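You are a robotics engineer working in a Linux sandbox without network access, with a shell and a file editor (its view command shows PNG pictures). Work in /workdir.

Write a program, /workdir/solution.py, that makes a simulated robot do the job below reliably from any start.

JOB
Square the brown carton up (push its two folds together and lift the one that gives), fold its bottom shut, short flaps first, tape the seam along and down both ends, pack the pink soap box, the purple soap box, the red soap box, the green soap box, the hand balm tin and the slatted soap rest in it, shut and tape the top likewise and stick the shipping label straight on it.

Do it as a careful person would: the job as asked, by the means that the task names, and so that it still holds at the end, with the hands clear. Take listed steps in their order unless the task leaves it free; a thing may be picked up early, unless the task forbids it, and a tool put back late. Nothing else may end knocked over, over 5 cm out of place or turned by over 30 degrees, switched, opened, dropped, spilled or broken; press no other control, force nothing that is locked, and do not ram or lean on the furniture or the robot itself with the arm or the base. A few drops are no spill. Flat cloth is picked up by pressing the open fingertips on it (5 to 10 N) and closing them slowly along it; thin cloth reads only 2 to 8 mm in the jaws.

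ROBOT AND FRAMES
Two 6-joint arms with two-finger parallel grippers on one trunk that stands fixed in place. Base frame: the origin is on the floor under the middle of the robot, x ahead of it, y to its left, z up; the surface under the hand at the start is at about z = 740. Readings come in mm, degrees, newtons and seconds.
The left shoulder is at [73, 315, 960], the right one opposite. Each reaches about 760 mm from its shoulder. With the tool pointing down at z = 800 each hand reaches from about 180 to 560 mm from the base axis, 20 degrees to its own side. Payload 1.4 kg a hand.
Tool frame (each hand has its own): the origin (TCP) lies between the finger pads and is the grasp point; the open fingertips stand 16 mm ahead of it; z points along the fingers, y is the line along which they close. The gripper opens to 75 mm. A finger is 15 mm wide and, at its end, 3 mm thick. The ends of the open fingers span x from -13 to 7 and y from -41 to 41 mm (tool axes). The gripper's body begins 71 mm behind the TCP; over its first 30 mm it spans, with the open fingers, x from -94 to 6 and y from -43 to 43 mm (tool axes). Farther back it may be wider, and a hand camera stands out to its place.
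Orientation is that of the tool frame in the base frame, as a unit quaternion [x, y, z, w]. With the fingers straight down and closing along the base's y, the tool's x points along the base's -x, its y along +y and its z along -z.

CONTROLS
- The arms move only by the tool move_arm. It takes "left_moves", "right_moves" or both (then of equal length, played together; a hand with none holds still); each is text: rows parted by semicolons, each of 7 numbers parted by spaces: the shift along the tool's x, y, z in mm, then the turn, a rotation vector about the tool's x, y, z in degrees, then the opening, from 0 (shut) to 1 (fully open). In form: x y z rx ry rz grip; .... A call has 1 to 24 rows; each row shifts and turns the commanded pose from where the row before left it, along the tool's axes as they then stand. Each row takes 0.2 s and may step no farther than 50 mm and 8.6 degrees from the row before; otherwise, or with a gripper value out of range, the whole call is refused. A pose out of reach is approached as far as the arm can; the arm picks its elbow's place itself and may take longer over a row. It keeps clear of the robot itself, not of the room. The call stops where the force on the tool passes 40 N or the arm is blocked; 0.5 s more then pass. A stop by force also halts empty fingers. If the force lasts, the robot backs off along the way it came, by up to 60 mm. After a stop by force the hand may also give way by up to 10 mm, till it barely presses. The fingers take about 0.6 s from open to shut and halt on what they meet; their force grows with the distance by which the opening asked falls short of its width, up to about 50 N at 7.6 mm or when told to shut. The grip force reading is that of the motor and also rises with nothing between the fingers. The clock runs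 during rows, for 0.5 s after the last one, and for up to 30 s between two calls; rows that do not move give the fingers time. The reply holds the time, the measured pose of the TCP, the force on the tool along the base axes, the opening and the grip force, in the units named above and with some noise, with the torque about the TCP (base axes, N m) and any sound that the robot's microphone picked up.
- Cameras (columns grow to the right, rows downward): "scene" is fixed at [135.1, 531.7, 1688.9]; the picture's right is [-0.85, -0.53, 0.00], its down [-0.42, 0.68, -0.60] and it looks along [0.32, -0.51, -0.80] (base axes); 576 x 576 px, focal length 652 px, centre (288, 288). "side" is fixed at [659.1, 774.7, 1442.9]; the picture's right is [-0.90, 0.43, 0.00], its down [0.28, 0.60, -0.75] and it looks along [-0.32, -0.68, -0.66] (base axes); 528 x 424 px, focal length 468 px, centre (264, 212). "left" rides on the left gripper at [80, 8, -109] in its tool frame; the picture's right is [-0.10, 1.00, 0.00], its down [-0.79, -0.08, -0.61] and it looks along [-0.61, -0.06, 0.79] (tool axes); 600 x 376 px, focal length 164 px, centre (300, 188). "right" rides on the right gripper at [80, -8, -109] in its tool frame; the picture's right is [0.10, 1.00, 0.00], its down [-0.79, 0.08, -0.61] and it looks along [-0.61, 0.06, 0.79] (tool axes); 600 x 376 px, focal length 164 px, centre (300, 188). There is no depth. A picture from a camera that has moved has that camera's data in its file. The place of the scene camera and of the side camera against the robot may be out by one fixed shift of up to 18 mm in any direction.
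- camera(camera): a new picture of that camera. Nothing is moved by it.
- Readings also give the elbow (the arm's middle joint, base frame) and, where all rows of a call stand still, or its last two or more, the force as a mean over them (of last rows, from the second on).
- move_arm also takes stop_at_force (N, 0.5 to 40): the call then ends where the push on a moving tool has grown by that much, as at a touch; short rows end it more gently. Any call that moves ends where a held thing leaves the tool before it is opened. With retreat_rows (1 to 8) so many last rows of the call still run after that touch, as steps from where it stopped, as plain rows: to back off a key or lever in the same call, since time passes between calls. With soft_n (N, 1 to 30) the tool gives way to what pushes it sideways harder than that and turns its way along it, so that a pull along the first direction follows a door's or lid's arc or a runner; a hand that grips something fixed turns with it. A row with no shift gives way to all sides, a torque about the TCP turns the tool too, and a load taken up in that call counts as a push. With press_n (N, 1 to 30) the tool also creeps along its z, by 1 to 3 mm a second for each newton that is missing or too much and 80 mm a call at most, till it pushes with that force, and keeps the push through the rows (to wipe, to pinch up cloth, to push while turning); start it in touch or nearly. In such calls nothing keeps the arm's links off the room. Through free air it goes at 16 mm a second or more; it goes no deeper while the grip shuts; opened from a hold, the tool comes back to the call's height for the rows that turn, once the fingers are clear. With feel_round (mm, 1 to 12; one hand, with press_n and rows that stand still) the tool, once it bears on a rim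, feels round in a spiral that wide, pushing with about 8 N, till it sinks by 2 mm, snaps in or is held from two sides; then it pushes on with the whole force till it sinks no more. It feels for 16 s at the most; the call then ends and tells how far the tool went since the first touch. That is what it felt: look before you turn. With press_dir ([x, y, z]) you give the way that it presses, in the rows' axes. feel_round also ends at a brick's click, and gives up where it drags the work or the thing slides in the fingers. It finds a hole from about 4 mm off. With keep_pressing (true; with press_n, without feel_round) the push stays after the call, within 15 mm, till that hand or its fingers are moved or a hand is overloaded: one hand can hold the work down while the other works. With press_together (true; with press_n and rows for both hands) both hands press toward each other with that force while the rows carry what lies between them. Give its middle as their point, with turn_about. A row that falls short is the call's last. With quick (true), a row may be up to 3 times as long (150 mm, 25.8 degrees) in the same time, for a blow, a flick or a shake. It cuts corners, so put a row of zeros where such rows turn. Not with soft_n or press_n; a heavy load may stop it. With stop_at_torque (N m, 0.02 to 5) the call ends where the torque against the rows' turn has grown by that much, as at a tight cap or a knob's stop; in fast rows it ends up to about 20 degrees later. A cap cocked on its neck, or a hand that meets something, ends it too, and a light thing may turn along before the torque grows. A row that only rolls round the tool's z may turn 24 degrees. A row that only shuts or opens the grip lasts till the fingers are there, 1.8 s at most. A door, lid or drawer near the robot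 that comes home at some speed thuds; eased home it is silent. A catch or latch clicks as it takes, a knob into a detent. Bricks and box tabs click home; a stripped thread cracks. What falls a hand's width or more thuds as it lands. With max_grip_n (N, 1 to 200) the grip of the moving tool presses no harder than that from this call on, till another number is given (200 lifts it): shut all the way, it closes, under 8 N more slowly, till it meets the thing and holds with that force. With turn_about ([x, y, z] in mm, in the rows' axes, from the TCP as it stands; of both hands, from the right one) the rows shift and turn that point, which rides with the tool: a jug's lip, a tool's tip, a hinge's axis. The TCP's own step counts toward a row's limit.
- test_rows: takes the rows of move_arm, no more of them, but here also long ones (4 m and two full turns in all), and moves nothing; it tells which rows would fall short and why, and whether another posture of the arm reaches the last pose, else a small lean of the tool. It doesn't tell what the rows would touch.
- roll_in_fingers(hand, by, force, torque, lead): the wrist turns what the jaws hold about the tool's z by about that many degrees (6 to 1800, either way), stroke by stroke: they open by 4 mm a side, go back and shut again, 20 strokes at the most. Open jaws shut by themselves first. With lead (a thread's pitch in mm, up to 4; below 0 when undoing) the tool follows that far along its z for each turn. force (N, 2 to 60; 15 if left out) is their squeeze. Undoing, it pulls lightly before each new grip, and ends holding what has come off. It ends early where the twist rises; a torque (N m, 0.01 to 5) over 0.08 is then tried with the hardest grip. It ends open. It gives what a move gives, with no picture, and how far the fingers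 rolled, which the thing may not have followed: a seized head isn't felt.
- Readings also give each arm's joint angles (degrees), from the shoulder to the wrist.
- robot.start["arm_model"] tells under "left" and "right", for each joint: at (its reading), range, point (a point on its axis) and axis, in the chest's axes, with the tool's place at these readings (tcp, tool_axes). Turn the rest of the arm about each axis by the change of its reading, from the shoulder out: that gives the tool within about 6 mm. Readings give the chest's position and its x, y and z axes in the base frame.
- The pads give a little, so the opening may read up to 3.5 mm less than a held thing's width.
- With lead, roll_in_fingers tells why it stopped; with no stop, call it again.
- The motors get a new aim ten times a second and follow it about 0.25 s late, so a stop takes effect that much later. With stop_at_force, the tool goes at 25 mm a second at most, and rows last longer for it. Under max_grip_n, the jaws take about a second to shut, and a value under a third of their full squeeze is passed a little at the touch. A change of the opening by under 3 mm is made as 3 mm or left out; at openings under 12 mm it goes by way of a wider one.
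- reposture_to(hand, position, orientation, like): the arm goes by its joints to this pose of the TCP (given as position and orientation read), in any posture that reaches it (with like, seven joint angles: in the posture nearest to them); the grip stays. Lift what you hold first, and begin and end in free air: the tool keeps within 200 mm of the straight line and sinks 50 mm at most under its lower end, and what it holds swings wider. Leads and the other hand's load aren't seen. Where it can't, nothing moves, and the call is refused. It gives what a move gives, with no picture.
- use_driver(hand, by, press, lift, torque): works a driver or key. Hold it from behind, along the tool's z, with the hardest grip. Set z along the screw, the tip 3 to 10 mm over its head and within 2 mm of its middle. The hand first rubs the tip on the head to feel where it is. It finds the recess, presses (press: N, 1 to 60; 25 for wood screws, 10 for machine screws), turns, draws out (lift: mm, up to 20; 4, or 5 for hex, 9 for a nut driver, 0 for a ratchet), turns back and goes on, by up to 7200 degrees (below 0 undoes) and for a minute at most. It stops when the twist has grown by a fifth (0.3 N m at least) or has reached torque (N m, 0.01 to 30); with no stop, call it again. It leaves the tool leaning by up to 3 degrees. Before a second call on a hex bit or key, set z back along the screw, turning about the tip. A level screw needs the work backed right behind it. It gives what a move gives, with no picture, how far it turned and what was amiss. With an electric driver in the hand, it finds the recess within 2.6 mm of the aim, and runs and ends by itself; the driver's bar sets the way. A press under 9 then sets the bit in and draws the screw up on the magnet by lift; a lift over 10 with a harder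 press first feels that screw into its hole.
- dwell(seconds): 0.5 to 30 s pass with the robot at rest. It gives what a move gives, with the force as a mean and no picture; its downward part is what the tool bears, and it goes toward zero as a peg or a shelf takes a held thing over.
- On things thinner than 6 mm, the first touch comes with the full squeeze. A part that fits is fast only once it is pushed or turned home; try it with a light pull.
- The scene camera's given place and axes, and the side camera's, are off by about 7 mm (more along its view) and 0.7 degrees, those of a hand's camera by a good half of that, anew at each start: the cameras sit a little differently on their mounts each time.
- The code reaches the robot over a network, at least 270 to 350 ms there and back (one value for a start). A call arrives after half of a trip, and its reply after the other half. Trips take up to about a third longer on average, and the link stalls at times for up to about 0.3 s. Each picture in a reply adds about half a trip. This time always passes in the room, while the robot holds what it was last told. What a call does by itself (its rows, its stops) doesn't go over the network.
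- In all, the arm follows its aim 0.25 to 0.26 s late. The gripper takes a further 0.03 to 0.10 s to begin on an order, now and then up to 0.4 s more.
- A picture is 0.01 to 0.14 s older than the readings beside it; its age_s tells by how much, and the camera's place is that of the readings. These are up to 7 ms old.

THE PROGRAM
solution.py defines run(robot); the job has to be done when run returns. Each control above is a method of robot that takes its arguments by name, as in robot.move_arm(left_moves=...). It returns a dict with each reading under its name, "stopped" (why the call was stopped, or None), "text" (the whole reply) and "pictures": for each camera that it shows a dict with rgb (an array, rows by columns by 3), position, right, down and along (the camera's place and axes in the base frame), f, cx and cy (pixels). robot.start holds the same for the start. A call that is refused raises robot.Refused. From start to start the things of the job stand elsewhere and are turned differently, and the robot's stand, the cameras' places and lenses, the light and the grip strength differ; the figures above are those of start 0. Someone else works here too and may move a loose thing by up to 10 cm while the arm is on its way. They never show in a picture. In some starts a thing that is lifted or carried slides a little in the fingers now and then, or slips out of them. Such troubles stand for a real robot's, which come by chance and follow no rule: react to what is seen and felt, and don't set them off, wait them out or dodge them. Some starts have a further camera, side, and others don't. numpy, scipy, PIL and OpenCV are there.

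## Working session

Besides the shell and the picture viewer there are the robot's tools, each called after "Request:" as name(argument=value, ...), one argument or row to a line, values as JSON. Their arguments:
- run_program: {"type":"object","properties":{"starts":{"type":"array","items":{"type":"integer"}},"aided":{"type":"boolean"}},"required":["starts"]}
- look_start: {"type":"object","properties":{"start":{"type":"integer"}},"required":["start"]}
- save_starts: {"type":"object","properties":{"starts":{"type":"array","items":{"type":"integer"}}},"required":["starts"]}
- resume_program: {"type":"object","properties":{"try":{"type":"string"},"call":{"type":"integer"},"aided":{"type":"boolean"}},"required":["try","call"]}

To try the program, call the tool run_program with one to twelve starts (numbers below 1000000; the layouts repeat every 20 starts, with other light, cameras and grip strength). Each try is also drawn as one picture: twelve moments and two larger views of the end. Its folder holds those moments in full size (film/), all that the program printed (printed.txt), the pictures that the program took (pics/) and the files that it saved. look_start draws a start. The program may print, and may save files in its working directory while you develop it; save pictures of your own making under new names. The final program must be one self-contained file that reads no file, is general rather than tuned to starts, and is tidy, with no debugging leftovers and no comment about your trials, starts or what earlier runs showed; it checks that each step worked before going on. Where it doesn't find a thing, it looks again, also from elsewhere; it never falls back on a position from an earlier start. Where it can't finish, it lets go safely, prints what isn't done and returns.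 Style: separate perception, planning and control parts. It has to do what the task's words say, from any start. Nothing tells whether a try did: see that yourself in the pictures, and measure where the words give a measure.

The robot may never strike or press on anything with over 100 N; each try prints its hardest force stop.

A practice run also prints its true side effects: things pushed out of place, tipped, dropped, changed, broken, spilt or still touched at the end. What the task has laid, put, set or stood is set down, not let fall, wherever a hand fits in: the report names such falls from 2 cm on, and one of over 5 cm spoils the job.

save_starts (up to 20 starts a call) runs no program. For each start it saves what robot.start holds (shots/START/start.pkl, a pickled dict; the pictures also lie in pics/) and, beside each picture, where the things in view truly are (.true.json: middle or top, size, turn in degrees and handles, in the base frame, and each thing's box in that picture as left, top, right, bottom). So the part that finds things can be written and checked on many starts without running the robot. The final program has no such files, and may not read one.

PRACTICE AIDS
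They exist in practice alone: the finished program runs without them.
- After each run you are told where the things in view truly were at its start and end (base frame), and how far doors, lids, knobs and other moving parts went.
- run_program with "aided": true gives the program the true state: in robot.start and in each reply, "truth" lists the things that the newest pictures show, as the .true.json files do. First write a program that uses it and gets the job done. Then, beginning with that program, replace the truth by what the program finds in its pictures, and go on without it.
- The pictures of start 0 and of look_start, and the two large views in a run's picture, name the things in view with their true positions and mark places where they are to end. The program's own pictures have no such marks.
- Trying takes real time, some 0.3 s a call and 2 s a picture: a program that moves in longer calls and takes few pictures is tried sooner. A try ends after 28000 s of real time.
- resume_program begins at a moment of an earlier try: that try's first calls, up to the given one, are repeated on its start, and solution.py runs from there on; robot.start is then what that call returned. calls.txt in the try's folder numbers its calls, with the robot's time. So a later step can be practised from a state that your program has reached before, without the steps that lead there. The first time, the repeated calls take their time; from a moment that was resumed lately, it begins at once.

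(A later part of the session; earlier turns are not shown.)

Request:
run_program(
  starts=[40,42,44,45,47,51,54,55,56,57],
  aided=true,
)

```text
start 40: the program ran to its end; ended at 1133 s after 575 calls; force stops 0; side effects: none; picture: runs/080_start40/film.png
truly, at the start (base frame, mm): pink soap box middle [347.0, 330.0, 766.0], turned -83.0 degrees; brown carton inside top [347.0, 57.0, 823.0], turned -97.0 degrees; purple soap box middle [353.0, 240.0, 766.0], turned -85.0 degrees; red soap box middle [459.0, 338.0, 766.0], turned -87.0 degrees; green soap box middle [466.0, 249.0, 766.0], turned -89.0 degrees; hand balm tin middle [559.0, 348.0, 763.0], turned -86.0 degrees; slatted soap rest middle [582.0, 257.0, 760.0], turned 4.0 degrees; shipping label middle [484.0, -468.0, 826.0], turned -102.0 degrees; brown carton back bottom flap middle [280.0, -96.0, 751.0], turned to 0.0 degrees (shut 90.0, open 0.0); brown carton front bottom flap middle [301.0, 63.0, 742.0], turned to 0.0 degrees (shut 90.0, open 0.0); brown carton back wall middle [371.0, -107.0, 751.0], turned to 178.0 degrees (shut 90.0, open 0.0); brown carton left bottom flap middle [308.0, 92.0, 748.0], turned to 0.0 degrees (shut 90.0, open 0.0); order board middle [463.0, 293.0, 745.0], turned -86.0 degrees; brown carton left wall middle [395.0, 81.0, 748.0], turned to 2.0 degrees (shut 90.0, open 0.0); brown carton back top flap middle [462.0, -119.0, 751.0], turned to 0.0 degrees (shut 90.0, open 0.0); brown carton front top flap middle [482.0, 40.0, 742.0], turned to 0.0 degrees (shut 90.0, open 0.0)
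truly, at the end (base frame, mm): brown carton middle [476.0, -53.0, 792.0], turned -136.0 degrees; pink soap box middle [451.0, 36.0, 763.0], turned -48.0 degrees; brown carton inside top [419.0, 6.0, 748.0], turned -136.0 degrees; purple soap box middle [390.0, -33.0, 763.0], turned 132.0 degrees; red soap box middle [451.0, 35.0, 794.0], turned -49.0 degrees; green soap box middle [391.0, -31.0, 794.0], turned 132.0 degrees; hand balm tin middle [460.0, 43.0, 821.0], turned -34.0 degrees; slatted soap rest middle [390.0, -31.0, 819.0], turned -138.0 degrees; shipping label middle [435.0, -15.0, 845.0], turned -46.0 degrees; red tape gun middle [481.0, -324.0, 780.0], turned -11.0 degrees; packing tool board middle [463.0, -400.0, 745.0], turned -102.0 degrees; order board middle [463.0, 293.0, 745.0], turned -86.0 degrees; label feeder middle [509.0, -474.0, 788.0], turned -103.0 degrees; brown carton right wall middle [339.0, -71.0, 792.0], turned to 89.9 degrees (shut 90.0, open 0.0); brown carton right top flap middle [368.0, -43.0, 839.0], turned to 89.9 degrees (shut 90.0, open 0.0); brown carton back wall middle [362.0, 65.0, 792.0], turned to 90.1 degrees (shut 90.0, open 0.0)
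truly, parts that move: brown carton back bottom flap turns from 90 (shut) to 0 (open) degrees: 0 at the start, -14 to 90.4 on the way, 90 at the end; brown carton front bottom flap turns from 90 (shut) to 0 (open) degrees: 0 at the start, -1 to 90.3 on the way, 90 at the end; brown carton back wall turns from 90 (shut) to 0 (open) degrees: 178 at the start, 45 to 178 on the way, 90.1 at the end; brown carton left bottom flap turns from 90 (shut) to 0 (open) degrees: 0 at the start, 0 to 151.9 on the way, 89.7 at the end; brown carton left wall turns from 90 (shut) to 0 (open) degrees: 2 at the start, 2 to 135 on the way, 89.9 at the end; brown carton back top flap turns from 90 (shut) to 0 (open) degrees: 0 at the start, -0.4 to 90.3 on the way, 90.2 at the end; brown carton front top flap turns from 90 (shut) to 0 (open) degrees: 0 at the start, -0.5 to 90.3 on the way, 90.2 at the end; brown carton left top flap turns from 90 (shut) to 0 (open) degrees: 0 at the start, 0 to 90 on the way, 89.9 at the end
stand up: the carton has been moved

start 42: the program ran to its end; ended at 1148 s after 585 calls; force stops 0; side effects: none; picture: runs/080_start42/film.png
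truly, at the start (base frame, mm): brown carton middle [372.0, 50.0, 742.0], turned -90.0 degrees; pink soap box middle [360.0, 291.0, 766.0], turned -28.0 degrees; brown carton inside top [327.0, 50.0, 823.0], turned -90.0 degrees; purple soap box middle [437.0, 245.0, 766.0], turned -30.0 degrees; red soap box middle [418.0, 388.0, 766.0], turned -32.0 degrees; green soap box middle [495.0, 342.0, 766.0], turned -34.0 degrees; hand balm tin middle [467.0, 475.0, 763.0], turned -31.0 degrees; slatted soap rest middle [555.0, 441.0, 760.0], turned 59.0 degrees; shipping label middle [428.0, -465.0, 826.0], turned -86.0 degrees; brown carton back bottom flap middle [281.0, -110.0, 751.0], turned to 0.0 degrees (shut 90.0, open 0.0); brown carton front bottom flap middle [281.0, 50.0, 742.0], turned to 0.0 degrees (shut 90.0, open 0.0); brown carton left bottom flap middle [285.0, 80.0, 748.0], turned to 0.0 degrees (shut 90.0, open 0.0); brown carton back wall middle [372.0, -110.0, 751.0], turned to 178.0 degrees (shut 90.0, open 0.0); brown carton left wall middle [372.0, 80.0, 748.0], turned to 2.0 degrees (shut 90.0, open 0.0); brown carton back top flap middle [463.0, -110.0, 751.0], turned to 0.0 degrees (shut 90.0, open 0.0); brown carton front top flap middle [463.0, 50.0, 742.0], turned to 0.0 degrees (shut 90.0, open 0.0)
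truly, at the end (base frame, mm): brown carton middle [430.0, -27.0, 792.0], turned -153.0 degrees; pink soap box middle [435.0, 67.0, 763.0], turned -65.0 degrees; brown carton inside top [393.0, 46.0, 748.0], turned -153.0 degrees; purple soap box middle [353.0, 19.0, 763.0], turned 114.0 degrees; red soap box middle [434.0, 66.0, 794.0], turned -65.0 degrees; green soap box middle [350.0, 16.0, 794.0], turned 115.0 degrees; hand balm tin middle [445.0, 71.0, 821.0], turned 10.0 degrees; slatted soap rest middle [356.0, 23.0, 819.0], turned -153.0 degrees; shipping label middle [375.0, 72.0, 845.0], turned -64.0 degrees; red tape gun middle [377.0, -332.0, 780.0], turned 5.0 degrees; packing tool board middle [388.0, -405.0, 745.0], turned -86.0 degrees; label feeder middle [454.0, -463.0, 788.0], turned -86.0 degrees; order board middle [456.0, 365.0, 745.0], turned -31.0 degrees; brown carton back top flap middle [374.0, 83.0, 843.0], turned to 90.2 degrees (shut 90.0, open 0.0); brown carton back wall middle [356.0, 119.0, 792.0], turned to 90.1 degrees (shut 90.0, open 0.0); brown carton left top flap middle [457.0, 78.0, 839.0], turned to 89.9 degrees (shut 90.0, open 0.0)
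truly, parts that move: brown carton back bottom flap turns from 90 (shut) to 0 (open) degrees: 0 at the start, -18.8 to 90.4 on the way, 90 at the end; brown carton front bottom flap turns from 90 (shut) to 0 (open) degrees: 0 at the start, -5 to 90.4 on the way, 90 at the end; brown carton left bottom flap turns from 90 (shut) to 0 (open) degrees: 0 at the start, 0 to 154.7 on the way, 89.7 at the end; brown carton back wall turns from 90 (shut) to 0 (open) degrees: 178 at the start, 45 to 178 on the way, 90.1 at the end; brown carton left wall turns from 90 (shut) to 0 (open) degrees: 2 at the start, 2 to 135 on the way, 89.9 at the end; brown carton back top flap turns from 90 (shut) to 0 (open) degrees: 0 at the start, 0 to 90.3 on the way, 90.2 at the end; brown carton front top flap turns from 90 (shut) to 0 (open) degrees: 0 at the start, -5.2 to 90.3 on the way, 90.2 at the end; brown carton right wall turns from 90 (shut) to 0 (open) degrees: 2 at the start, 2 to 135 on the way, 89.9 at the end
pack the slatted soap rest: the slatted soap rest has been moved

start 44: the program ran to its end; ended at 793 s after 371 calls; force stops 0; side effects: none; picture: runs/080_start44/film.png
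truly, at the start (base frame, mm): brown carton middle [372.0, 150.0, 742.0], turned -90.0 degrees; pink soap box middle [503.0, 585.0, 766.0], turned -159.0 degrees; brown carton inside top [327.0, 150.0, 823.0], turned -90.0 degrees; purple soap box middle [418.0, 558.0, 766.0], turned -161.0 degrees; red soap box middle [538.0, 478.0, 766.0], turned -163.0 degrees; green soap box middle [452.0, 450.0, 766.0], turned -165.0 degrees; hand balm tin middle [570.0, 383.0, 763.0], turned -162.0 degrees; slatted soap rest middle [488.0, 340.0, 760.0], turned -72.0 degrees; shipping label middle [450.0, -354.0, 826.0], turned -90.0 degrees; brown carton back bottom flap middle [281.0, -10.0, 751.0], turned to 0.0 degrees (shut 90.0, open 0.0); brown carton back wall middle [372.0, -10.0, 751.0], turned to 178.0 degrees (shut 90.0, open 0.0); brown carton front bottom flap middle [281.0, 150.0, 742.0], turned to 0.0 degrees (shut 90.0, open 0.0); brown carton left bottom flap middle [285.0, 180.0, 748.0], turned to 0.0 degrees (shut 90.0, open 0.0); brown carton left wall middle [372.0, 180.0, 748.0], turned to 2.0 degrees (shut 90.0, open 0.0); brown carton back top flap middle [463.0, -10.0, 751.0], turned to 0.0 degrees (shut 90.0, open 0.0); brown carton front top flap middle [463.0, 150.0, 742.0], turned to 0.0 degrees (shut 90.0, open 0.0)
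truly, at the end (base frame, mm): brown carton middle [317.0, 77.0, 792.0], turned 66.0 degrees; pink soap box middle [375.0, 8.0, 763.0], turned 155.0 degrees; purple soap box middle [418.0, 558.0, 766.0], turned -161.0 degrees; red soap box middle [538.0, 478.0, 766.0], turned -163.0 degrees; green soap box middle [452.0, 450.0, 766.0], turned -165.0 degrees; hand balm tin middle [570.0, 383.0, 763.0], turned -162.0 degrees; slatted soap rest middle [488.0, 340.0, 760.0], turned -72.0 degrees; shipping label middle [450.0, -354.0, 826.0], turned -90.0 degrees; order board middle [495.0, 464.0, 745.0], turned -162.0 degrees; brown carton left top flap middle [347.0, -55.0, 880.0], turned to 1.1 degrees (shut 90.0, open 0.0); brown carton front top flap middle [317.0, 77.0, 884.0], turned to -0.1 degrees (shut 90.0, open 0.0); brown carton back top flap middle [468.0, 15.0, 884.0], turned to 0.3 degrees (shut 90.0, open 0.0); brown carton left wall middle [346.0, -56.0, 792.0], turned to 87.6 degrees (shut 90.0, open 0.0); brown carton right top flap middle [438.0, 148.0, 880.0], turned to 0.7 degrees (shut 90.0, open 0.0); brown carton back wall middle [468.0, 15.0, 792.0], turned to 92.4 degrees (shut 90.0, open 0.0); brown carton left bottom flap middle [362.0, -18.0, 746.0], turned to 90.0 degrees (shut 90.0, open 0.0)
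truly, parts that move: brown carton back bottom flap turns from 90 (shut) to 0 (open) degrees: 0 at the start, -13.5 to 90.4 on the way, 90.3 at the end; brown carton back wall turns from 90 (shut) to 0 (open) degrees: 178 at the start, 45 to 178 on the way, 92.4 at the end; brown carton front bottom flap turns from 90 (shut) to 0 (open) degrees: 0 at the start, -0.6 to 90.3 on the way, 90.2 at the end; brown carton left bottom flap turns from 90 (shut) to 0 (open) degrees: 0 at the start, 0 to 152.5 on the way, 90 at the end; brown carton left wall turns from 90 (shut) to 0 (open) degrees: 2 at the start, 2 to 135 on the way, 87.6 at the end; brown carton back top flap turns from 90 (shut) to 0 (open) degrees: 0 at the start, -0.3 to 1.5 on the way, 0.3 at the end; brown carton front top flap turns from 90 (shut) to 0 (open) degrees: 0 at the start, -0.1 to 1.6 on the way, -0.1 at the end; brown carton right wall turns from 90 (shut) to 0 (open) degrees: 2 at the start, 2 to 135 on the way, 87.6 at the end
pack the purple soap box: the purple soap box has been moved
pack the purple soap box: the purple soap box has been moved
pack the purple soap box: the purple soap box has been moved
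pack the purple soap box: the purple soap box has been moved

start 45: the program ran to its end; ended at 893 s after 454 calls; force stops 0; side effects: none; picture: runs/080_start45/film.png
truly, at the start (base frame, mm): brown carton middle [372.0, 100.0, 742.0], turned -90.0 degrees; pink soap box middle [402.0, 293.0, 766.0], turned 6.0 degrees; brown carton inside top [327.0, 100.0, 823.0], turned -90.0 degrees; purple soap box middle [492.0, 297.0, 766.0], turned 4.0 degrees; red soap box middle [397.0, 406.0, 766.0], turned 2.0 degrees; green soap box middle [487.0, 410.0, 766.0], turned 0.0 degrees; hand balm tin middle [391.0, 506.0, 763.0], turned 3.0 degrees; slatted soap rest middle [482.0, 526.0, 760.0], turned 93.0 degrees; shipping label middle [440.0, -424.0, 826.0], turned -100.0 degrees; brown carton back bottom flap middle [281.0, -60.0, 751.0], turned to 0.0 degrees (shut 90.0, open 0.0); brown carton back wall middle [372.0, -60.0, 751.0], turned to 178.0 degrees (shut 90.0, open 0.0); brown carton front bottom flap middle [281.0, 100.0, 742.0], turned to 0.0 degrees (shut 90.0, open 0.0); brown carton left bottom flap middle [285.0, 130.0, 748.0], turned to 0.0 degrees (shut 90.0, open 0.0); brown carton left wall middle [372.0, 130.0, 748.0], turned to 2.0 degrees (shut 90.0, open 0.0); brown carton back top flap middle [463.0, -60.0, 751.0], turned to 0.0 degrees (shut 90.0, open 0.0); brown carton front top flap middle [463.0, 100.0, 742.0], turned to 0.0 degrees (shut 90.0, open 0.0)
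truly, at the end (base frame, mm): brown carton middle [320.0, 55.0, 792.0], turned 60.0 degrees; pink soap box middle [370.0, -21.0, 763.0], turned -30.0 degrees; purple soap box middle [417.0, 58.0, 763.0], turned 150.0 degrees; red soap box middle [370.0, -22.0, 794.0], turned 149.0 degrees; green soap box middle [417.0, 56.0, 794.0], turned -31.0 degrees; hand balm tin middle [391.0, 506.0, 763.0], turned 3.0 degrees; slatted soap rest middle [482.0, 526.0, 760.0], turned 93.0 degrees; shipping label middle [440.0, -424.0, 826.0], turned -100.0 degrees; loaf mould leaflet middle [741.0, 240.0, 873.0], turned -90.0 degrees; order board middle [442.0, 408.0, 745.0], turned 3.0 degrees; red tape gun middle [306.0, -398.0, 780.0], turned -74.0 degrees; packing tool board middle [416.0, -357.0, 745.0], turned -100.0 degrees; label feeder middle [466.0, -428.0, 788.0], turned -100.0 degrees; brown carton left top flap middle [337.0, -79.0, 880.0], turned to 1.0 degrees (shut 90.0, open 0.0); brown carton right top flap middle [450.0, 115.0, 880.0], turned to -2.8 degrees (shut 90.0, open 0.0); brown carton left wall middle [336.0, -80.0, 792.0], turned to 87.7 degrees (shut 90.0, open 0.0)
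truly, parts that move: brown carton back bottom flap turns from 90 (shut) to 0 (open) degrees: 0 at the start, -19.5 to 90.4 on the way, 90.3 at the end; brown carton back wall turns from 90 (shut) to 0 (open) degrees: 178 at the start, 45 to 178 on the way, 92.3 at the end; brown carton front bottom flap turns from 90 (shut) to 0 (open) degrees: 0 at the start, -4.1 to 90.3 on the way, 90.2 at the end; brown carton left bottom flap turns from 90 (shut) to 0 (open) degrees: 0 at the start, 0 to 152.1 on the way, 89.9 at the end; brown carton left wall turns from 90 (shut) to 0 (open) degrees: 2 at the start, 2 to 135 on the way, 87.7 at the end; brown carton back top flap turns from 90 (shut) to 0 (open) degrees: 0 at the start, -0.4 to 3 on the way, 0.1 at the end; brown carton front top flap turns from 90 (shut) to 0 (open) degrees: 0 at the start, -1 to 2.6 on the way, -0.2 at the end; brown carton right wall turns from 90 (shut) to 0 (open) degrees: 2 at the start, 2 to 135 on the way, 87.7 at the end
tape seam: the tape doesn't stick
find goods: the hand balm tin can't be found
pack the purple soap box: the purple soap box has been moved
pack the hand balm tin: the hand balm tin has been moved

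start 47: the program ran to its end; ended at 1167 s after 591 calls; force stops 0; side effects: none; picture: runs/080_start47/film.png
truly, at the start (base frame, mm): brown carton middle [293.0, 27.0, 742.0], turned -97.0 degrees; pink soap box middle [250.0, 331.0, 766.0], turned -78.0 degrees; brown carton inside top [248.0, 32.0, 823.0], turned -97.0 degrees; purple soap box middle [264.0, 242.0, 766.0], turned -80.0 degrees; red soap box middle [362.0, 348.0, 766.0], turned -82.0 degrees; green soap box middle [376.0, 260.0, 766.0], turned -84.0 degrees; hand balm tin middle [460.0, 366.0, 763.0], turned -81.0 degrees; slatted soap rest middle [490.0, 278.0, 760.0], turned 9.0 degrees; shipping label middle [429.0, -467.0, 826.0], turned -79.0 degrees; order board middle [368.0, 304.0, 745.0], turned -81.0 degrees; brown carton left wall middle [296.0, 57.0, 748.0], turned to 2.0 degrees (shut 90.0, open 0.0); brown carton front bottom flap middle [202.0, 38.0, 742.0], turned to 0.0 degrees (shut 90.0, open 0.0); brown carton left bottom flap middle [210.0, 67.0, 748.0], turned to 0.0 degrees (shut 90.0, open 0.0); brown carton back wall middle [273.0, -132.0, 751.0], turned to 178.0 degrees (shut 90.0, open 0.0); brown carton left top flap middle [383.0, 46.0, 748.0], turned to 0.0 degrees (shut 90.0, open 0.0); brown carton front top flap middle [383.0, 16.0, 742.0], turned to 0.0 degrees (shut 90.0, open 0.0)
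truly, at the end (base frame, mm): brown carton middle [434.0, -35.0, 792.0], turned -148.0 degrees; pink soap box middle [429.0, 53.0, 763.0], turned -60.0 degrees; purple soap box middle [356.0, 2.0, 763.0], turned 120.0 degrees; red soap box middle [431.0, 55.0, 794.0], turned -60.0 degrees; green soap box middle [353.0, 2.0, 794.0], turned 120.0 degrees; slatted soap rest middle [354.0, 2.0, 819.0], turned -150.0 degrees; shipping label middle [369.0, 58.0, 845.0], turned -58.0 degrees; red tape gun middle [367.0, -341.0, 780.0], turned 12.0 degrees; order board middle [368.0, 304.0, 745.0], turned -81.0 degrees; packing tool board middle [383.0, -413.0, 745.0], turned -79.0 degrees; label feeder middle [455.0, -462.0, 788.0], turned -79.0 degrees; brown carton back wall middle [346.0, 103.0, 792.0], turned to 90.1 degrees (shut 90.0, open 0.0); brown carton back top flap middle [368.0, 69.0, 843.0], turned to 90.3 degrees (shut 90.0, open 0.0); brown carton left top flap middle [450.0, 72.0, 839.0], turned to 90.0 degrees (shut 90.0, open 0.0); brown carton right top flap middle [330.0, -4.0, 839.0], turned to 90.0 degrees (shut 90.0, open 0.0); brown carton left wall middle [485.0, 94.0, 792.0], turned to 89.9 degrees (shut 90.0, open 0.0)
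truly, parts that move: brown carton left wall turns from 90 (shut) to 0 (open) degrees: 2 at the start, 2 to 135 on the way, 89.9 at the end; brown carton front bottom flap turns from 90 (shut) to 0 (open) degrees: 0 at the start, -2.7 to 90.4 on the way, 90 at the end; brown carton left bottom flap turns from 90 (shut) to 0 (open) degrees: 0 at the start, 0 to 155.6 on the way, 89.7 at the end; brown carton back wall turns from 90 (shut) to 0 (open) degrees: 178 at the start, 45 to 178 on the way, 90.1 at the end; brown carton left top flap turns from 90 (shut) to 0 (open) degrees: 0 at the start, 0 to 91.4 on the way, 90 at the end; brown carton front top flap turns from 90 (shut) to 0 (open) degrees: 0 at the start, -5.3 to 90.3 on the way, 90.2 at the end; brown carton back bottom flap turns from 90 (shut) to 0 (open) degrees: 0 at the start, -13.9 to 90.3 on the way, 90 at the end; brown carton back top flap turns from 90 (shut) to 0 (open) degrees: 0 at the start, 0 to 90.3 on the way, 90.3 at the end

start 51: the program ran to its end; ended at 707 s after 329 calls; force stops 0; side effects: pk carton front bottom is still touched; picture: runs/080_start51/film.png
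truly, at the start (base frame, mm): brown carton middle [448.0, 121.0, 742.0], turned -101.0 degrees; pink soap box middle [396.0, 411.0, 766.0], turned -92.0 degrees; brown carton inside top [404.0, 129.0, 823.0], turned -101.0 degrees; purple soap box middle [388.0, 321.0, 766.0], turned -94.0 degrees; red soap box middle [508.0, 401.0, 766.0], turned -96.0 degrees; green soap box middle [500.0, 311.0, 766.0], turned -98.0 degrees; hand balm tin middle [608.0, 394.0, 763.0], turned -95.0 degrees; slatted soap rest middle [616.0, 301.0, 760.0], turned -5.0 degrees; shipping label middle [589.0, -420.0, 826.0], turned -83.0 degrees; brown carton back bottom flap middle [327.0, -18.0, 751.0], turned to 0.0 degrees (shut 90.0, open 0.0); brown carton back wall middle [416.0, -36.0, 751.0], turned to 178.0 degrees (shut 90.0, open 0.0); brown carton front bottom flap middle [359.0, 139.0, 742.0], turned to 0.0 degrees (shut 90.0, open 0.0); brown carton left bottom flap middle [369.0, 168.0, 748.0], turned to 0.0 degrees (shut 90.0, open 0.0); brown carton back top flap middle [506.0, -54.0, 751.0], turned to 0.0 degrees (shut 90.0, open 0.0); brown carton left wall middle [454.0, 150.0, 748.0], turned to 2.0 degrees (shut 90.0, open 0.0); brown carton front top flap middle [538.0, 102.0, 742.0], turned to 0.0 degrees (shut 90.0, open 0.0)
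truly, at the end (base frame, mm): brown carton middle [486.0, -169.0, 867.0], turned -33.0 degrees; pink soap box middle [396.0, 411.0, 766.0], turned -92.0 degrees; brown carton inside top [529.0, -101.0, 914.0], turned -33.0 degrees; purple soap box middle [388.0, 321.0, 766.0], turned -94.0 degrees; red soap box middle [508.0, 401.0, 766.0], turned -96.0 degrees; green soap box middle [500.0, 311.0, 766.0], turned -98.0 degrees; hand balm tin middle [608.0, 394.0, 763.0], turned -95.0 degrees; slatted soap rest middle [616.0, 301.0, 760.0], turned -5.0 degrees; shipping label middle [589.0, -420.0, 826.0], turned -83.0 degrees; brown carton front bottom flap middle [507.0, -136.0, 919.0], turned to 90.3 degrees (shut 90.0, open 0.0); brown carton left bottom flap middle [471.0, -66.0, 917.0], turned to 90.0 degrees (shut 90.0, open 0.0); brown carton left wall middle [439.0, -41.0, 870.0], turned to 87.6 degrees (shut 90.0, open 0.0); brown carton back bottom flap middle [557.0, -70.0, 922.0], turned to 90.3 degrees (shut 90.0, open 0.0); brown carton front top flap middle [494.0, -156.0, 778.0], turned to 17.8 degrees (shut 90.0, open 0.0); brown carton left top flap middle [439.0, -37.0, 783.0], turned to -2.9 degrees (shut 90.0, open 0.0); brown carton back wall middle [580.0, -35.0, 873.0], turned to 92.4 degrees (shut 90.0, open 0.0)
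truly, parts that move: brown carton back bottom flap turns from 90 (shut) to 0 (open) degrees: 0 at the start, -9.2 to 90.3 on the way, 90.3 at the end; brown carton back wall turns from 90 (shut) to 0 (open) degrees: 178 at the start, 45 to 178 on the way, 92.4 at the end; brown carton front bottom flap turns from 90 (shut) to 0 (open) degrees: 0 at the start, -4.7 to 90.3 on the way, 90.3 at the end; brown carton left bottom flap turns from 90 (shut) to 0 (open) degrees: 0 at the start, 0 to 151 on the way, 90 at the end; brown carton back top flap turns from 90 (shut) to 0 (open) degrees: 0 at the start, -0.5 to 2.7 on the way, 0.1 at the end; brown carton left wall turns from 90 (shut) to 0 (open) degrees: 2 at the start, 2 to 135 on the way, 87.6 at the end; brown carton front top flap turns from 90 (shut) to 0 (open) degrees: 0 at the start, -1.1 to 18.1 on the way, 17.8 at the end; brown carton right wall turns from 90 (shut) to 0 (open) degrees: 2 at the start, 2 to 135 on the way, 87.6 at the end
turn on end: the carton can't be found
turn top up: the left hand can't reach that far
move to fold: the flap isn't in the fingers
move to fold: the flap isn't in the fingers
move to fold: the flap isn't in the fingers
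move to fold: the flap isn't in the fingers

start 54: the program ran to its end; ended at 653 s after 326 calls; force stops 0; side effects: none; picture: runs/080_start54/film.png
truly, at the start (base frame, mm): brown carton middle [303.0, 6.0, 742.0], turned -93.0 degrees; pink soap box middle [346.0, 417.0, 766.0], turned -175.0 degrees; brown carton inside top [258.0, 8.0, 823.0], turned -93.0 degrees; purple soap box middle [256.0, 414.0, 766.0], turned -177.0 degrees; red soap box middle [349.0, 304.0, 766.0], turned -179.0 degrees; green soap box middle [259.0, 301.0, 766.0], turned 179.0 degrees; hand balm tin middle [354.0, 204.0, 763.0], turned -178.0 degrees; slatted soap rest middle [262.0, 186.0, 760.0], turned -88.0 degrees; shipping label middle [373.0, -521.0, 826.0], turned -101.0 degrees; brown carton left wall middle [304.0, 36.0, 748.0], turned to 2.0 degrees (shut 90.0, open 0.0); brown carton left bottom flap middle [217.0, 40.0, 748.0], turned to 0.0 degrees (shut 90.0, open 0.0); brown carton front bottom flap middle [212.0, 11.0, 742.0], turned to 0.0 degrees (shut 90.0, open 0.0); brown carton left top flap middle [392.0, 31.0, 748.0], turned to 0.0 degrees (shut 90.0, open 0.0); brown carton front top flap middle [394.0, 1.0, 742.0], turned to 0.0 degrees (shut 90.0, open 0.0); brown carton back wall middle [294.0, -154.0, 751.0], turned to 178.0 degrees (shut 90.0, open 0.0); brown carton back bottom flap middle [203.0, -149.0, 751.0], turned to 0.0 degrees (shut 90.0, open 0.0)
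truly, at the end (base frame, mm): brown carton middle [463.0, -167.0, 871.0], turned -14.0 degrees; pink soap box middle [346.0, 417.0, 766.0], turned -175.0 degrees; brown carton inside top [483.0, -88.0, 916.0], turned -14.0 degrees; purple soap box middle [256.0, 414.0, 766.0], turned -177.0 degrees; red soap box middle [349.0, 304.0, 766.0], turned -179.0 degrees; green soap box middle [259.0, 301.0, 766.0], turned 179.0 degrees; hand balm tin middle [354.0, 204.0, 763.0], turned -178.0 degrees; slatted soap rest middle [262.0, 186.0, 760.0], turned -88.0 degrees; shipping label middle [373.0, -521.0, 826.0], turned -101.0 degrees; brown carton left bottom flap middle [411.0, -68.0, 917.0], turned to 91.2 degrees (shut 90.0, open 0.0); brown carton front bottom flap middle [473.0, -128.0, 922.0], turned to 90.3 degrees (shut 90.0, open 0.0); brown carton left wall middle [372.0, -59.0, 871.0], turned to 92.3 degrees (shut 90.0, open 0.0); brown carton back bottom flap middle [487.0, -46.0, 922.0], turned to 90.3 degrees (shut 90.0, open 0.0); brown carton left top flap middle [371.0, -59.0, 784.0], turned to -0.7 degrees (shut 90.0, open 0.0); brown carton back wall middle [497.0, -7.0, 871.0], turned to 87.7 degrees (shut 90.0, open 0.0); brown carton front top flap middle [464.0, -162.0, 780.0], turned to 6.7 degrees (shut 90.0, open 0.0)
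truly, parts that move: brown carton left wall turns from 90 (shut) to 0 (open) degrees: 2 at the start, 2 to 135 on the way, 92.3 at the end; brown carton left bottom flap turns from 90 (shut) to 0 (open) degrees: 0 at the start, 0 to 153.8 on the way, 91.2 at the end; brown carton front bottom flap turns from 90 (shut) to 0 (open) degrees: 0 at the start, -1.5 to 90.3 on the way, 90.3 at the end; brown carton left top flap turns from 90 (shut) to 0 (open) degrees: 0 at the start, -13.1 to 3.4 on the way, -0.7 at the end; brown carton front top flap turns from 90 (shut) to 0 (open) degrees: 0 at the start, 0 to 18.1 on the way, 6.7 at the end; brown carton back wall turns from 90 (shut) to 0 (open) degrees: 178 at the start, 45 to 178 on the way, 87.7 at the end; brown carton back bottom flap turns from 90 (shut) to 0 (open) degrees: 0 at the start, -19 to 90.4 on the way, 90.3 at the end; brown carton back top flap turns from 90 (shut) to 0 (open) degrees: 0 at the start, -0.2 to 2.7 on the way, 0.4 at the end
turn top up: the left hand can't reach that far
move to fold: the flap isn't in the fingers
move to fold: the flap isn't in the fingers
move to fold: the flap isn't in the fingers

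start 55: the program ran to its end; ended at 724 s after 349 calls; force stops 0; side effects: none; picture: runs/080_start55/film.png
truly, at the start (base frame, mm): brown carton middle [405.0, 62.0, 742.0], turned -89.0 degrees; pink soap box middle [498.0, 246.0, 766.0], turned 12.0 degrees; brown carton inside top [360.0, 62.0, 823.0], turned -89.0 degrees; purple soap box middle [587.0, 260.0, 766.0], turned 10.0 degrees; red soap box middle [480.0, 358.0, 766.0], turned 8.0 degrees; green soap box middle [569.0, 372.0, 766.0], turned 6.0 degrees; hand balm tin middle [463.0, 457.0, 763.0], turned 9.0 degrees; slatted soap rest middle [551.0, 486.0, 760.0], turned 99.0 degrees; shipping label middle [489.0, -464.0, 826.0], turned -101.0 degrees; brown carton back bottom flap middle [315.0, -98.0, 751.0], turned to 0.0 degrees (shut 90.0, open 0.0); brown carton front bottom flap middle [314.0, 62.0, 742.0], turned to 0.0 degrees (shut 90.0, open 0.0); brown carton left bottom flap middle [317.0, 92.0, 748.0], turned to 0.0 degrees (shut 90.0, open 0.0); brown carton back wall middle [406.0, -97.0, 751.0], turned to 178.0 degrees (shut 90.0, open 0.0); brown carton left wall middle [405.0, 93.0, 748.0], turned to 2.0 degrees (shut 90.0, open 0.0); brown carton back top flap middle [498.0, -97.0, 751.0], turned to 0.0 degrees (shut 90.0, open 0.0); brown carton front top flap middle [496.0, 63.0, 742.0], turned to 0.0 degrees (shut 90.0, open 0.0)
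truly, at the end (base frame, mm): brown carton middle [455.0, 40.0, 792.0], turned 99.0 degrees; pink soap box middle [530.0, 44.0, 762.0], turned 11.0 degrees; brown carton inside top [536.0, 52.0, 748.0], turned 99.0 degrees; purple soap box middle [585.0, 267.0, 766.0], turned 9.0 degrees; red soap box middle [480.0, 359.0, 766.0], turned 8.0 degrees; green soap box middle [569.0, 373.0, 766.0], turned 6.0 degrees; hand balm tin middle [463.0, 458.0, 763.0], turned 9.0 degrees; slatted soap rest middle [551.0, 488.0, 760.0], turned 99.0 degrees; shipping label middle [489.0, -464.0, 826.0], turned -101.0 degrees; brown carton right top flap middle [518.0, 165.0, 880.0], turned to 0.2 degrees (shut 90.0, open 0.0); brown carton right wall middle [519.0, 166.0, 792.0], turned to 87.6 degrees (shut 90.0, open 0.0); brown carton back top flap middle [616.0, 70.0, 884.0], turned to -1.1 degrees (shut 90.0, open 0.0); brown carton front top flap middle [454.0, 40.0, 884.0], turned to -1.3 degrees (shut 90.0, open 0.0); brown carton right bottom flap middle [526.0, 126.0, 746.0], turned to 90.2 degrees (shut 90.0, open 0.0); brown carton left top flap middle [552.0, -55.0, 880.0], turned to 0.7 degrees (shut 90.0, open 0.0); brown carton back wall middle [615.0, 70.0, 792.0], turned to 92.4 degrees (shut 90.0, open 0.0)
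truly, parts that move: brown carton back bottom flap turns from 90 (shut) to 0 (open) degrees: 0 at the start, -13.5 to 90.4 on the way, 90.1 at the end; brown carton front bottom flap turns from 90 (shut) to 0 (open) degrees: 0 at the start, -0.5 to 90.4 on the way, 90.3 at the end; brown carton left bottom flap turns from 90 (shut) to 0 (open) degrees: 0 at the start, 0 to 155.7 on the way, 90 at the end; brown carton back wall turns from 90 (shut) to 0 (open) degrees: 178 at the start, 45 to 178 on the way, 92.4 at the end; brown carton left wall turns from 90 (shut) to 0 (open) degrees: 2 at the start, 2 to 135 on the way, 87.6 at the end; brown carton back top flap turns from 90 (shut) to 0 (open) degrees: 0 at the start, -2.4 to 2.1 on the way, -1.1 at the end; brown carton front top flap turns from 90 (shut) to 0 (open) degrees: 0 at the start, -1.3 to 1.5 on the way, -1.3 at the end; brown carton right wall turns from 90 (shut) to 0 (open) degrees: 2 at the start, 2 to 135 on the way, 87.6 at the end
pack the purple soap box: the left hand can't reach that far
pack the purple soap box: the left hand can't reach that far
pack the purple soap box: the left hand can't reach that far
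pack the purple soap box: the left hand can't reach that far

start 56: the program ran to its end; ended at 1171 s after 589 calls; force stops 0; side effects: none; picture: runs/080_start56/film.png
truly, at the start (base frame, mm): brown carton middle [315.0, 25.0, 742.0], turned -93.0 degrees; pink soap box middle [281.0, 357.0, 766.0], turned -102.0 degrees; brown carton inside top [271.0, 27.0, 823.0], turned -93.0 degrees; purple soap box middle [258.0, 270.0, 766.0], turned -104.0 degrees; red soap box middle [390.0, 328.0, 766.0], turned -106.0 degrees; green soap box middle [367.0, 241.0, 766.0], turned -108.0 degrees; hand balm tin middle [487.0, 304.0, 763.0], turned -105.0 degrees; slatted soap rest middle [478.0, 211.0, 760.0], turned -15.0 degrees; shipping label middle [374.0, -492.0, 826.0], turned -97.0 degrees; brown carton left bottom flap middle [229.0, 59.0, 748.0], turned to 0.0 degrees (shut 90.0, open 0.0); order board middle [378.0, 284.0, 745.0], turned -105.0 degrees; brown carton left wall middle [317.0, 55.0, 748.0], turned to 2.0 degrees (shut 90.0, open 0.0); brown carton front bottom flap middle [224.0, 29.0, 742.0], turned to 0.0 degrees (shut 90.0, open 0.0); brown carton back bottom flap middle [216.0, -131.0, 751.0], turned to 0.0 degrees (shut 90.0, open 0.0); brown carton back wall middle [307.0, -135.0, 751.0], turned to 178.0 degrees (shut 90.0, open 0.0); brown carton left top flap middle [404.0, 50.0, 748.0], turned to 0.0 degrees (shut 90.0, open 0.0)
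truly, at the end (base frame, mm): brown carton middle [481.0, -42.0, 792.0], turned -142.0 degrees; pink soap box middle [466.0, 52.0, 763.0], turned -53.0 degrees; purple soap box middle [395.0, -13.0, 763.0], turned 127.0 degrees; red soap box middle [468.0, 52.0, 794.0], turned -53.0 degrees; green soap box middle [395.0, -12.0, 794.0], turned 127.0 degrees; hand balm tin middle [475.0, 57.0, 821.0], turned -54.0 degrees; slatted soap rest middle [394.0, -13.0, 819.0], turned -143.0 degrees; shipping label middle [445.0, -8.0, 845.0], turned -53.0 degrees; red tape gun middle [357.0, -351.0, 780.0], turned -6.0 degrees; packing tool board middle [348.0, -426.0, 745.0], turned -97.0 degrees; label feeder middle [400.0, -495.0, 788.0], turned -98.0 degrees; order board middle [378.0, 284.0, 745.0], turned -105.0 degrees; brown carton back wall middle [379.0, 87.0, 792.0], turned to 90.1 degrees (shut 90.0, open 0.0); brown carton back top flap middle [404.0, 55.0, 843.0], turned to 90.2 degrees (shut 90.0, open 0.0); brown carton right wall middle [342.0, -47.0, 792.0], turned to 89.9 degrees (shut 90.0, open 0.0); brown carton right top flap middle [374.0, -22.0, 839.0], turned to 89.9 degrees (shut 90.0, open 0.0)
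truly, parts that move: brown carton left bottom flap turns from 90 (shut) to 0 (open) degrees: 0 at the start, 0 to 154.9 on the way, 89.7 at the end; brown carton left wall turns from 90 (shut) to 0 (open) degrees: 2 at the start, 2 to 135 on the way, 89.9 at the end; brown carton front bottom flap turns from 90 (shut) to 0 (open) degrees: 0 at the start, -0.8 to 90.4 on the way, 90 at the end; brown carton back bottom flap turns from 90 (shut) to 0 (open) degrees: 0 at the start, -14.3 to 90.4 on the way, 90 at the end; brown carton back wall turns from 90 (shut) to 0 (open) degrees: 178 at the start, 45 to 178 on the way, 90.1 at the end; brown carton left top flap turns from 90 (shut) to 0 (open) degrees: 0 at the start, 0 to 90 on the way, 89.9 at the end; brown carton front top flap turns from 90 (shut) to 0 (open) degrees: 0 at the start, -1.7 to 90.3 on the way, 90.2 at the end; brown carton back top flap turns from 90 (shut) to 0 (open) degrees: 0 at the start, -0.4 to 90.3 on the way, 90.2 at the end

start 57: the program ran to its end; ended at 1167 s after 590 calls; force stops 0; side effects: none; picture: runs/080_start57/film.png
truly, at the start (base frame, mm): brown carton middle [288.0, 27.0, 742.0], turned -96.0 degrees; pink soap box middle [263.0, 332.0, 766.0], turned -85.0 degrees; brown carton inside top [244.0, 32.0, 823.0], turned -96.0 degrees; purple soap box middle [266.0, 242.0, 766.0], turned -87.0 degrees; red soap box middle [375.0, 336.0, 766.0], turned -89.0 degrees; green soap box middle [379.0, 246.0, 766.0], turned -91.0 degrees; hand balm tin middle [475.0, 343.0, 763.0], turned -88.0 degrees; slatted soap rest middle [495.0, 251.0, 760.0], turned 2.0 degrees; shipping label middle [399.0, -460.0, 826.0], turned -100.0 degrees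; brown carton left wall middle [291.0, 57.0, 748.0], turned to 2.0 degrees (shut 90.0, open 0.0); brown carton left bottom flap middle [204.0, 67.0, 748.0], turned to 0.0 degrees (shut 90.0, open 0.0); brown carton front bottom flap middle [197.0, 37.0, 742.0], turned to 0.0 degrees (shut 90.0, open 0.0); brown carton left top flap middle [378.0, 48.0, 748.0], turned to 0.0 degrees (shut 90.0, open 0.0); brown carton front top flap middle [379.0, 18.0, 742.0], turned to 0.0 degrees (shut 90.0, open 0.0); order board middle [377.0, 291.0, 745.0], turned -88.0 degrees; brown carton back wall middle [271.0, -132.0, 751.0], turned to 178.0 degrees (shut 90.0, open 0.0)
truly, at the end (base frame, mm): brown carton middle [446.0, -42.0, 792.0], turned -151.0 degrees; pink soap box middle [449.0, 51.0, 763.0], turned -64.0 degrees; purple soap box middle [365.0, 0.0, 763.0], turned 117.0 degrees; red soap box middle [449.0, 53.0, 794.0], turned -63.0 degrees; green soap box middle [369.0, 4.0, 794.0], turned 116.0 degrees; hand balm tin middle [457.0, 57.0, 821.0], turned -49.0 degrees; slatted soap rest middle [365.0, 3.0, 819.0], turned -154.0 degrees; shipping label middle [413.0, 3.0, 846.0], turned -63.0 degrees; red tape gun middle [380.0, -323.0, 780.0], turned -10.0 degrees; packing tool board middle [375.0, -393.0, 745.0], turned -100.0 degrees; label feeder middle [425.0, -465.0, 788.0], turned -100.0 degrees; order board middle [377.0, 291.0, 745.0], turned -88.0 degrees; brown carton back wall middle [367.0, 102.0, 792.0], turned to 90.1 degrees (shut 90.0, open 0.0); brown carton back top flap middle [387.0, 66.0, 843.0], turned to 90.2 degrees (shut 90.0, open 0.0); brown carton left top flap middle [469.0, 64.0, 839.0], turned to 89.9 degrees (shut 90.0, open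 0.0); brown carton right top flap middle [344.0, -4.0, 839.0], turned to 90.0 degrees (shut 90.0, open 0.0)
truly, parts that move: brown carton left wall turns from 90 (shut) to 0 (open) degrees: 2 at the start, 2 to 135 on the way, 89.9 at the end; brown carton left bottom flap turns from 90 (shut) to 0 (open) degrees: 0 at the start, 0 to 158.1 on the way, 89.7 at the end; brown carton front bottom flap turns from 90 (shut) to 0 (open) degrees: 0 at the start, -0.1 to 90.4 on the way, 90 at the end; brown carton left top flap turns from 90 (shut) to 0 (open) degrees: 0 at the start, 0 to 92.2 on the way, 89.9 at the end; brown carton front top flap turns from 90 (shut) to 0 (open) degrees: 0 at the start, 0 to 90.3 on the way, 90.2 at the end; brown carton back wall turns from 90 (shut) to 0 (open) degrees: 178 at the start, 45 to 178 on the way, 90.1 at the end; brown carton back bottom flap turns from 90 (shut) to 0 (open) degrees: 0 at the start, -18.6 to 90.4 on the way, 90 at the end; brown carton back top flap turns from 90 (shut) to 0 (open) degrees: 0 at the start, 0 to 90.3 on the way, 90.2 at the end
```

```bash
cd /workdir
./lg 80 44 "== 13" | cut -c1-150 | head -24; ./lg 80 45 "== 12" | grep -v "TRUE\|anew" | cut -c1-150 | head -60
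```

```text
#### 080_start44
== 13 pack the pink soap box [296] t=613.5 real 814
 pick pink soap box -8.25
 astray left 20
 pink soap box (506,584,-69.4) sure 1.00 err [2.8 -0.8 -0.4] z26
 pink soap box (329,511,19.4) sure 1.00 err [-1.2 0.2 0.4] z15
 pink soap box (370,-1,64.4) sure 0.70 err [-4.6 -9.2 -0.6] z23
== 14 pack the purple soap box [322] t=668.0 real 890
 pick purple soap box 1.00
 purple soap box (418,557,-71.0) sure 0.44 err [-0.1 -1.4 -0 ] z26
 purple soap box (407,587,-70.6) sure 0.44 err [-10.8 29 0.4] z26
!! [326] the purple soap box has been moved ['step:2161', 'pack:2153', 'pick_up:2117', 'lower_fingers:1942', 'look:2113']
 [327] TRUE trouble (392,45,-24.2) z52 up[57 0.1 0.2] flaps ? ? 1 ? shear 87.6
 purple soap box (419,558,-71.6) sure 1.00 err [1.4 0.2 -0.6] z26
 anew [7.9 7.9 6.1 5.8 5.1 5 3.8 3.9] (394,47,-24.6) [0 0 -1 1]
 [336] TRUE (392,46,-23.8) z52 up[57 0 -0.1] flaps -0 0 1 1 shear 87.6
 pick purple soap box 1.00
 purple soap box (417,557,-71.1) sure 0.48 err [-0.7 -0.5 -0.1] z26
 purple soap box (407,588,-71.2) sure 0.42 err [-11.5 30 -0.2] z26
!! [340] the purple soap box has been moved ['step:2161', 'pack:2153', 'pick_up:2117', 'lower_fingers:1942', 'look:2113']
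 [341] TRUE trouble (392,46,-23.5) z52 up[57 0 -0.2] flaps -0 0 1 1 shear 87.6
 purple soap box (419,558,-71.4) sure 1.00 err [1.2 0.2 -0.4] z26
 anew [7.9 7.9 6.3 6 5 5.1 3.8 3.9] (394,47,-24.5) [0 0 -1 1]
 [351] TRUE (392,46,-23.8) z52 up[57 0 -0.1] flaps -0 0 1 1 shear 87.6
#### 080_start45
== 12 find_goods [339] t=654.7 real 927
 pink soap box (397,369,-86.4) sure 0.38 err [-5.1 76.5 -2.4] z26
 pink soap box (400,361,-92.8) sure 0.36 err [-2 68.5 -8.8] z26
 pink soap box (402,294,-84.5) sure 0.92 err [0.3 0.6 -0.5] z26
 purple soap box (492,298,-86.5) sure 0.95 err [0.2 0.8 -0.5] z26
 red soap box (399,406,-88.7) sure 0.92 err [1.7 0 -0.7] z26
 green soap box (488,410,-90.8) sure 0.92 err [0.8 0.1 -0.8] z26
 hand balm tin (392,506,-87.6) sure 0.53 err [0.9 -0.4 -0.6] z23
 hand balm tin (448,412,-87.6) sure 0.00 err [56.6 -93.7 -0.6] z23
 hand balm tin (582,341,-87.6) sure 0.07 err [191.5 -165.5 -0.6] z23
 hand balm tin (394,505,-87.6) sure 0.33 err [2.8 -0.9 -0.6] z23
 hand balm tin (648,272,-87.6) sure 0.20 err [256.7 -234.5 -0.6] z23
 hand balm tin (393,505,-87.6) sure 0.40 err [2 -1.1 -0.6] z23
 hand balm tin (644,396,-87.6) sure 0.33 err [252.7 -110.1 -0.6] z23
!! [352] the hand balm tin can't be found ['find_goods:2106', 'look_for_thing:1568']
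 pink soap box (400,352,-88.5) sure 0.55 err [-2.5 58.6 -4.5] z26
 pink soap box (438,411,-90.4) sure 0.05 err [35.7 117.8 -6.4] z26
 pink soap box (403,294,-84.6) sure 0.90 err [0.7 0.7 -0.6] z26
 purple soap box (492,298,-86.9) sure 0.98 err [0.1 0.6 -0.9] z26
 red soap box (399,406,-88.6) sure 0.90 err [1.7 0 -0.6] z26
 green soap box (488,410,-90.9) sure 0.91 err [0.9 -0 -0.9] z26
 hand balm tin (392,506,-87.6) sure 0.53 err [1 -0.1 -0.6] z23
 hand balm tin (447,409,-87.6) sure 0.00 err [56.4 -97 -0.6] z23
 hand balm tin (344,260,-87.6) sure 0.13 err [-47.4 -245.9 -0.6] z23
 hand balm tin (394,506,-87.6) sure 0.33 err [2.9 -0.4 -0.6] z23
 hand balm tin (648,271,-87.6) sure 0.20 err [256.6 -234.7 -0.6] z23
 hand balm tin (392,506,-87.6) sure 0.47 err [1.3 0.4 -0.6] z23
 hand balm tin (643,396,-87.6) sure 0.40 err [251.8 -110.3 -0.6] z23
 slatted soap rest (485,525,-87.5) sure 0.97 err [2.7 -0.6 -0.5] z20
== 13 pack the pink soap box [372] t=713.7 real 991
 pick pink soap box 0.73
 pink soap box (403,294,-84.5) sure 0.93 err [0.7 0.9 -0.5] z26
 pink soap box (364,-32,61.0) sure 0.57 err [-6.1 -10.9 1 ] z23
== 14 pack the purple soap box [385] t=739.2 real 1024
 pick purple soap box 1.00
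 purple soap box (456,292,-89.3) sure 0.09 err [31 1.8 -2.3] z26
 purple soap box (426,291,-87.9) sure 0.80 err [1.5 0.7 -0.9] z26
!! [388] the purple soap box has been moved ['step:2161', 'pack:2153', 'pick_up:2117', 'lower_fingers:1942', 'look:2113']
 purple soap box (425,288,-86.6) sure 0.98 err [0.3 -1.9 0.4] z26
 pick purple soap box 1.00
 purple soap box (426,290,-86.7) sure 0.85 err [0.5 0.4 0.3] z26
 purple soap box (418,58,60.9) sure 0.97 err [1.3 -0.3 0.9] z23
== 15 pack the red soap box [412] t=795.9 real 1095
 pick red soap box 0.69
 red soap box (397,405,-88.5) sure 1.00 err [0.3 -1.1 -0.5] z26
 red soap box (371,-23,60.3) sure 0.54 err [0.5 -1.3 1.3] z54
== 16 pack the green soap box [426] t=827.7 real 1136
 pick green soap box 1.00
 green soap box (487,410,-90.1) sure 0.95 err [-0.3 0.1 -0.1] z26
 green soap box (419,57,60.2) sure 0.73 err [1.8 0.7 1.2] z54
== 17 pack the hand balm tin [441] t=862.7 real 1177
 pick hand balm tin -0.16
 route left short 11
 astray left 81
 hand balm tin (668,430,-87.6) sure 0.53 err [276.5 -75.8 -0.6] z23
 hand balm tin (668,430,-87.6) sure 0.53 err [276.6 -75.7 -0.6] z23
!! [446] the hand balm tin has been moved ['step:2161', 'pack:2149', 'pick_up:2117', 'lower_fingers:1942', 'look:2113']
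!! [453] TypeError("'NoneType' object is not subscriptable") ['do:2281', 'look_for_thing:1568', 'look_for:1527', 'look:1522', 'view:1514', '__init__:5
```

```bash
cd /workdir && ./lg 80 51 "== 9" | cut -c1-150 | head -16; ./lg 80 54 "== 9" | cut -c1-170 | head -22; ./lg 80 55 "== 13" | grep -v "TRUE\|anew" | cut -c1-200 | head -14
```

```text
#### 080_start51
== 9 turn_on_end [232] t=463.8 real 628
 turning place (400,15,75.0)
 standing (417,-30,64.8) flaps [89 93 88 84] sh 87.9 sure 0.74
 [236] TRUE (418,-30,64.0) z131 up[-57 -0 0.1] flaps 90 90 ? 90 shear 87.6
 clamped [83.3 -8.4 127.3] [-81.7 3.5 120 ]
 [239] TRUE clamped (421,-27,62.8) z132 up[-57 0 -0.6] flaps 90 90 ? 90 shear 87.6
 turned [84.1 -9.1 141.2] [-81.9 -1.8 135.2]
 [242] TRUE turned (401,19,70.7) z145 up[-56.6 6.7 1.4] flaps 90 90 ? 90 shear None
 standing (413,15,74.1) flaps [1 -2 -4 0] sh 89.2 sure 0.37
 [249] TRUE (400,18,72.3) z131 up[-57 0.1 -0.1] flaps 90 90 ? 90 shear 87.6
 standing (413,15,74.1) flaps [1 -2 -4 -1] sh 89.2 sure 0.36
 [249] TRUE (400,18,72.3) z131 up[-57 0.1 -0.1] flaps 90 90 ? 90 shear 87.6
 standing (443,-5,107.0) flaps [0 1 -17 -1] sh 89.3 sure 0.28
 [253] TRUE (400,18,72.8) z131 up[-57 0 -0] flaps 90 90 91 90 shear 87.6
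 standing (396,-43,3.4) flaps [0 7 -4 -2] sh 89.0 sure 0.30
#### 080_start54
== 9 turn_on_end [247] t=493.1 real 649
 turning place (415,-15,75.0)
 TEXT[248] ['head pan, tilt: [-5.5, 64.4]']
 TEXT[249] ['head pan, tilt: [-5.5, 64.4]']
 standing (424,-27,68.2) flaps [88 92 90 86] sh 88.4 sure 0.77
 [251] TRUE (426,-30,67.9) z131 up[-57 0 0.1] flaps 90 90 ? 91 shear 87.9
 TEXT[252] ['head pan, tilt: [-5.5, 64.4]']
 TEXT[253] ['head pan, tilt: [-5.5, 64.4]']
 clamped [81.9 -4.4 127 ] [-79.8 4.5 126.3]
 [254] TRUE clamped (428,-25,65.9) z132 up[-57 0.2 -0.2] flaps 90 90 ? 91 shear 87.9
 TEXT[255] ['head pan, tilt: [-5.5, 64.4]']
 TEXT[256] ['head pan, tilt: [-5.5, 64.4]']
 turned [83.2 -5.4 140.1] [-80.5 -0.7 139 ]
 [257] TRUE turned (416,-11,70.6) z143 up[-56.7 5.5 1.6] flaps 90 90 ? 91 shear None
 TEXT[258] ['head pan, tilt: [-5.5, 64.4]']
 TEXT[259] ['head pan, tilt: [-5.5, 64.4]']
 TEXT[260] ['head pan, tilt: [-5.5, 64.4]']
 TEXT[261] ['head pan, tilt: [-5.5, 64.4]']
 TEXT[262] ['head pan, tilt: [-5.5, 64.4]']
 standing (428,-13,75.0) flaps [5 -8 -7 2] sh 89.2 sure 0.34
 [264] TRUE (416,-13,72.7) z131 up[-57 0.1 -0.1] flaps 90 90 ? 91 shear 87.8
#### 080_start55
== 13 pack the pink soap box [294] t=592.9 real 795
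 pick pink soap box 0.73
 pink soap box (496,246,-78.3) sure 0.76 err [-1.7 0.2 -0.3] z26
 pink soap box (329,-24,60.3) sure 0.74 err [-2.2 -3 -0.7] z23
== 14 pack the purple soap box [308] t=621.7 real 835
 pick purple soap box -8.25
 TEXT[309] ['left hand out of reach, approached as far as the arm can: row 9 (row 9: joint 4 at its end (1 is at the shoulder); short by 41.0 mm and 6.0 degrees)']
!! [309] the left hand can't reach that far ['step:2161', 'pack:2149', 'pick_up:2116', 'travel:1501', 'go:1417']
 TEXT[311] ['heard: thud']
 astray left 16
 purple soap box (583,264,-81.1) sure 1.00 err [-1.6 -2.7 -0.1] z26
 pick purple soap box -8.25
 TEXT[323] ['left hand out of reach, approached as far as the arm can: row 9 (row 9: joint 4 at its end (1 is at the shoulder); short by 45.0 mm and 6.0 degrees)']
```

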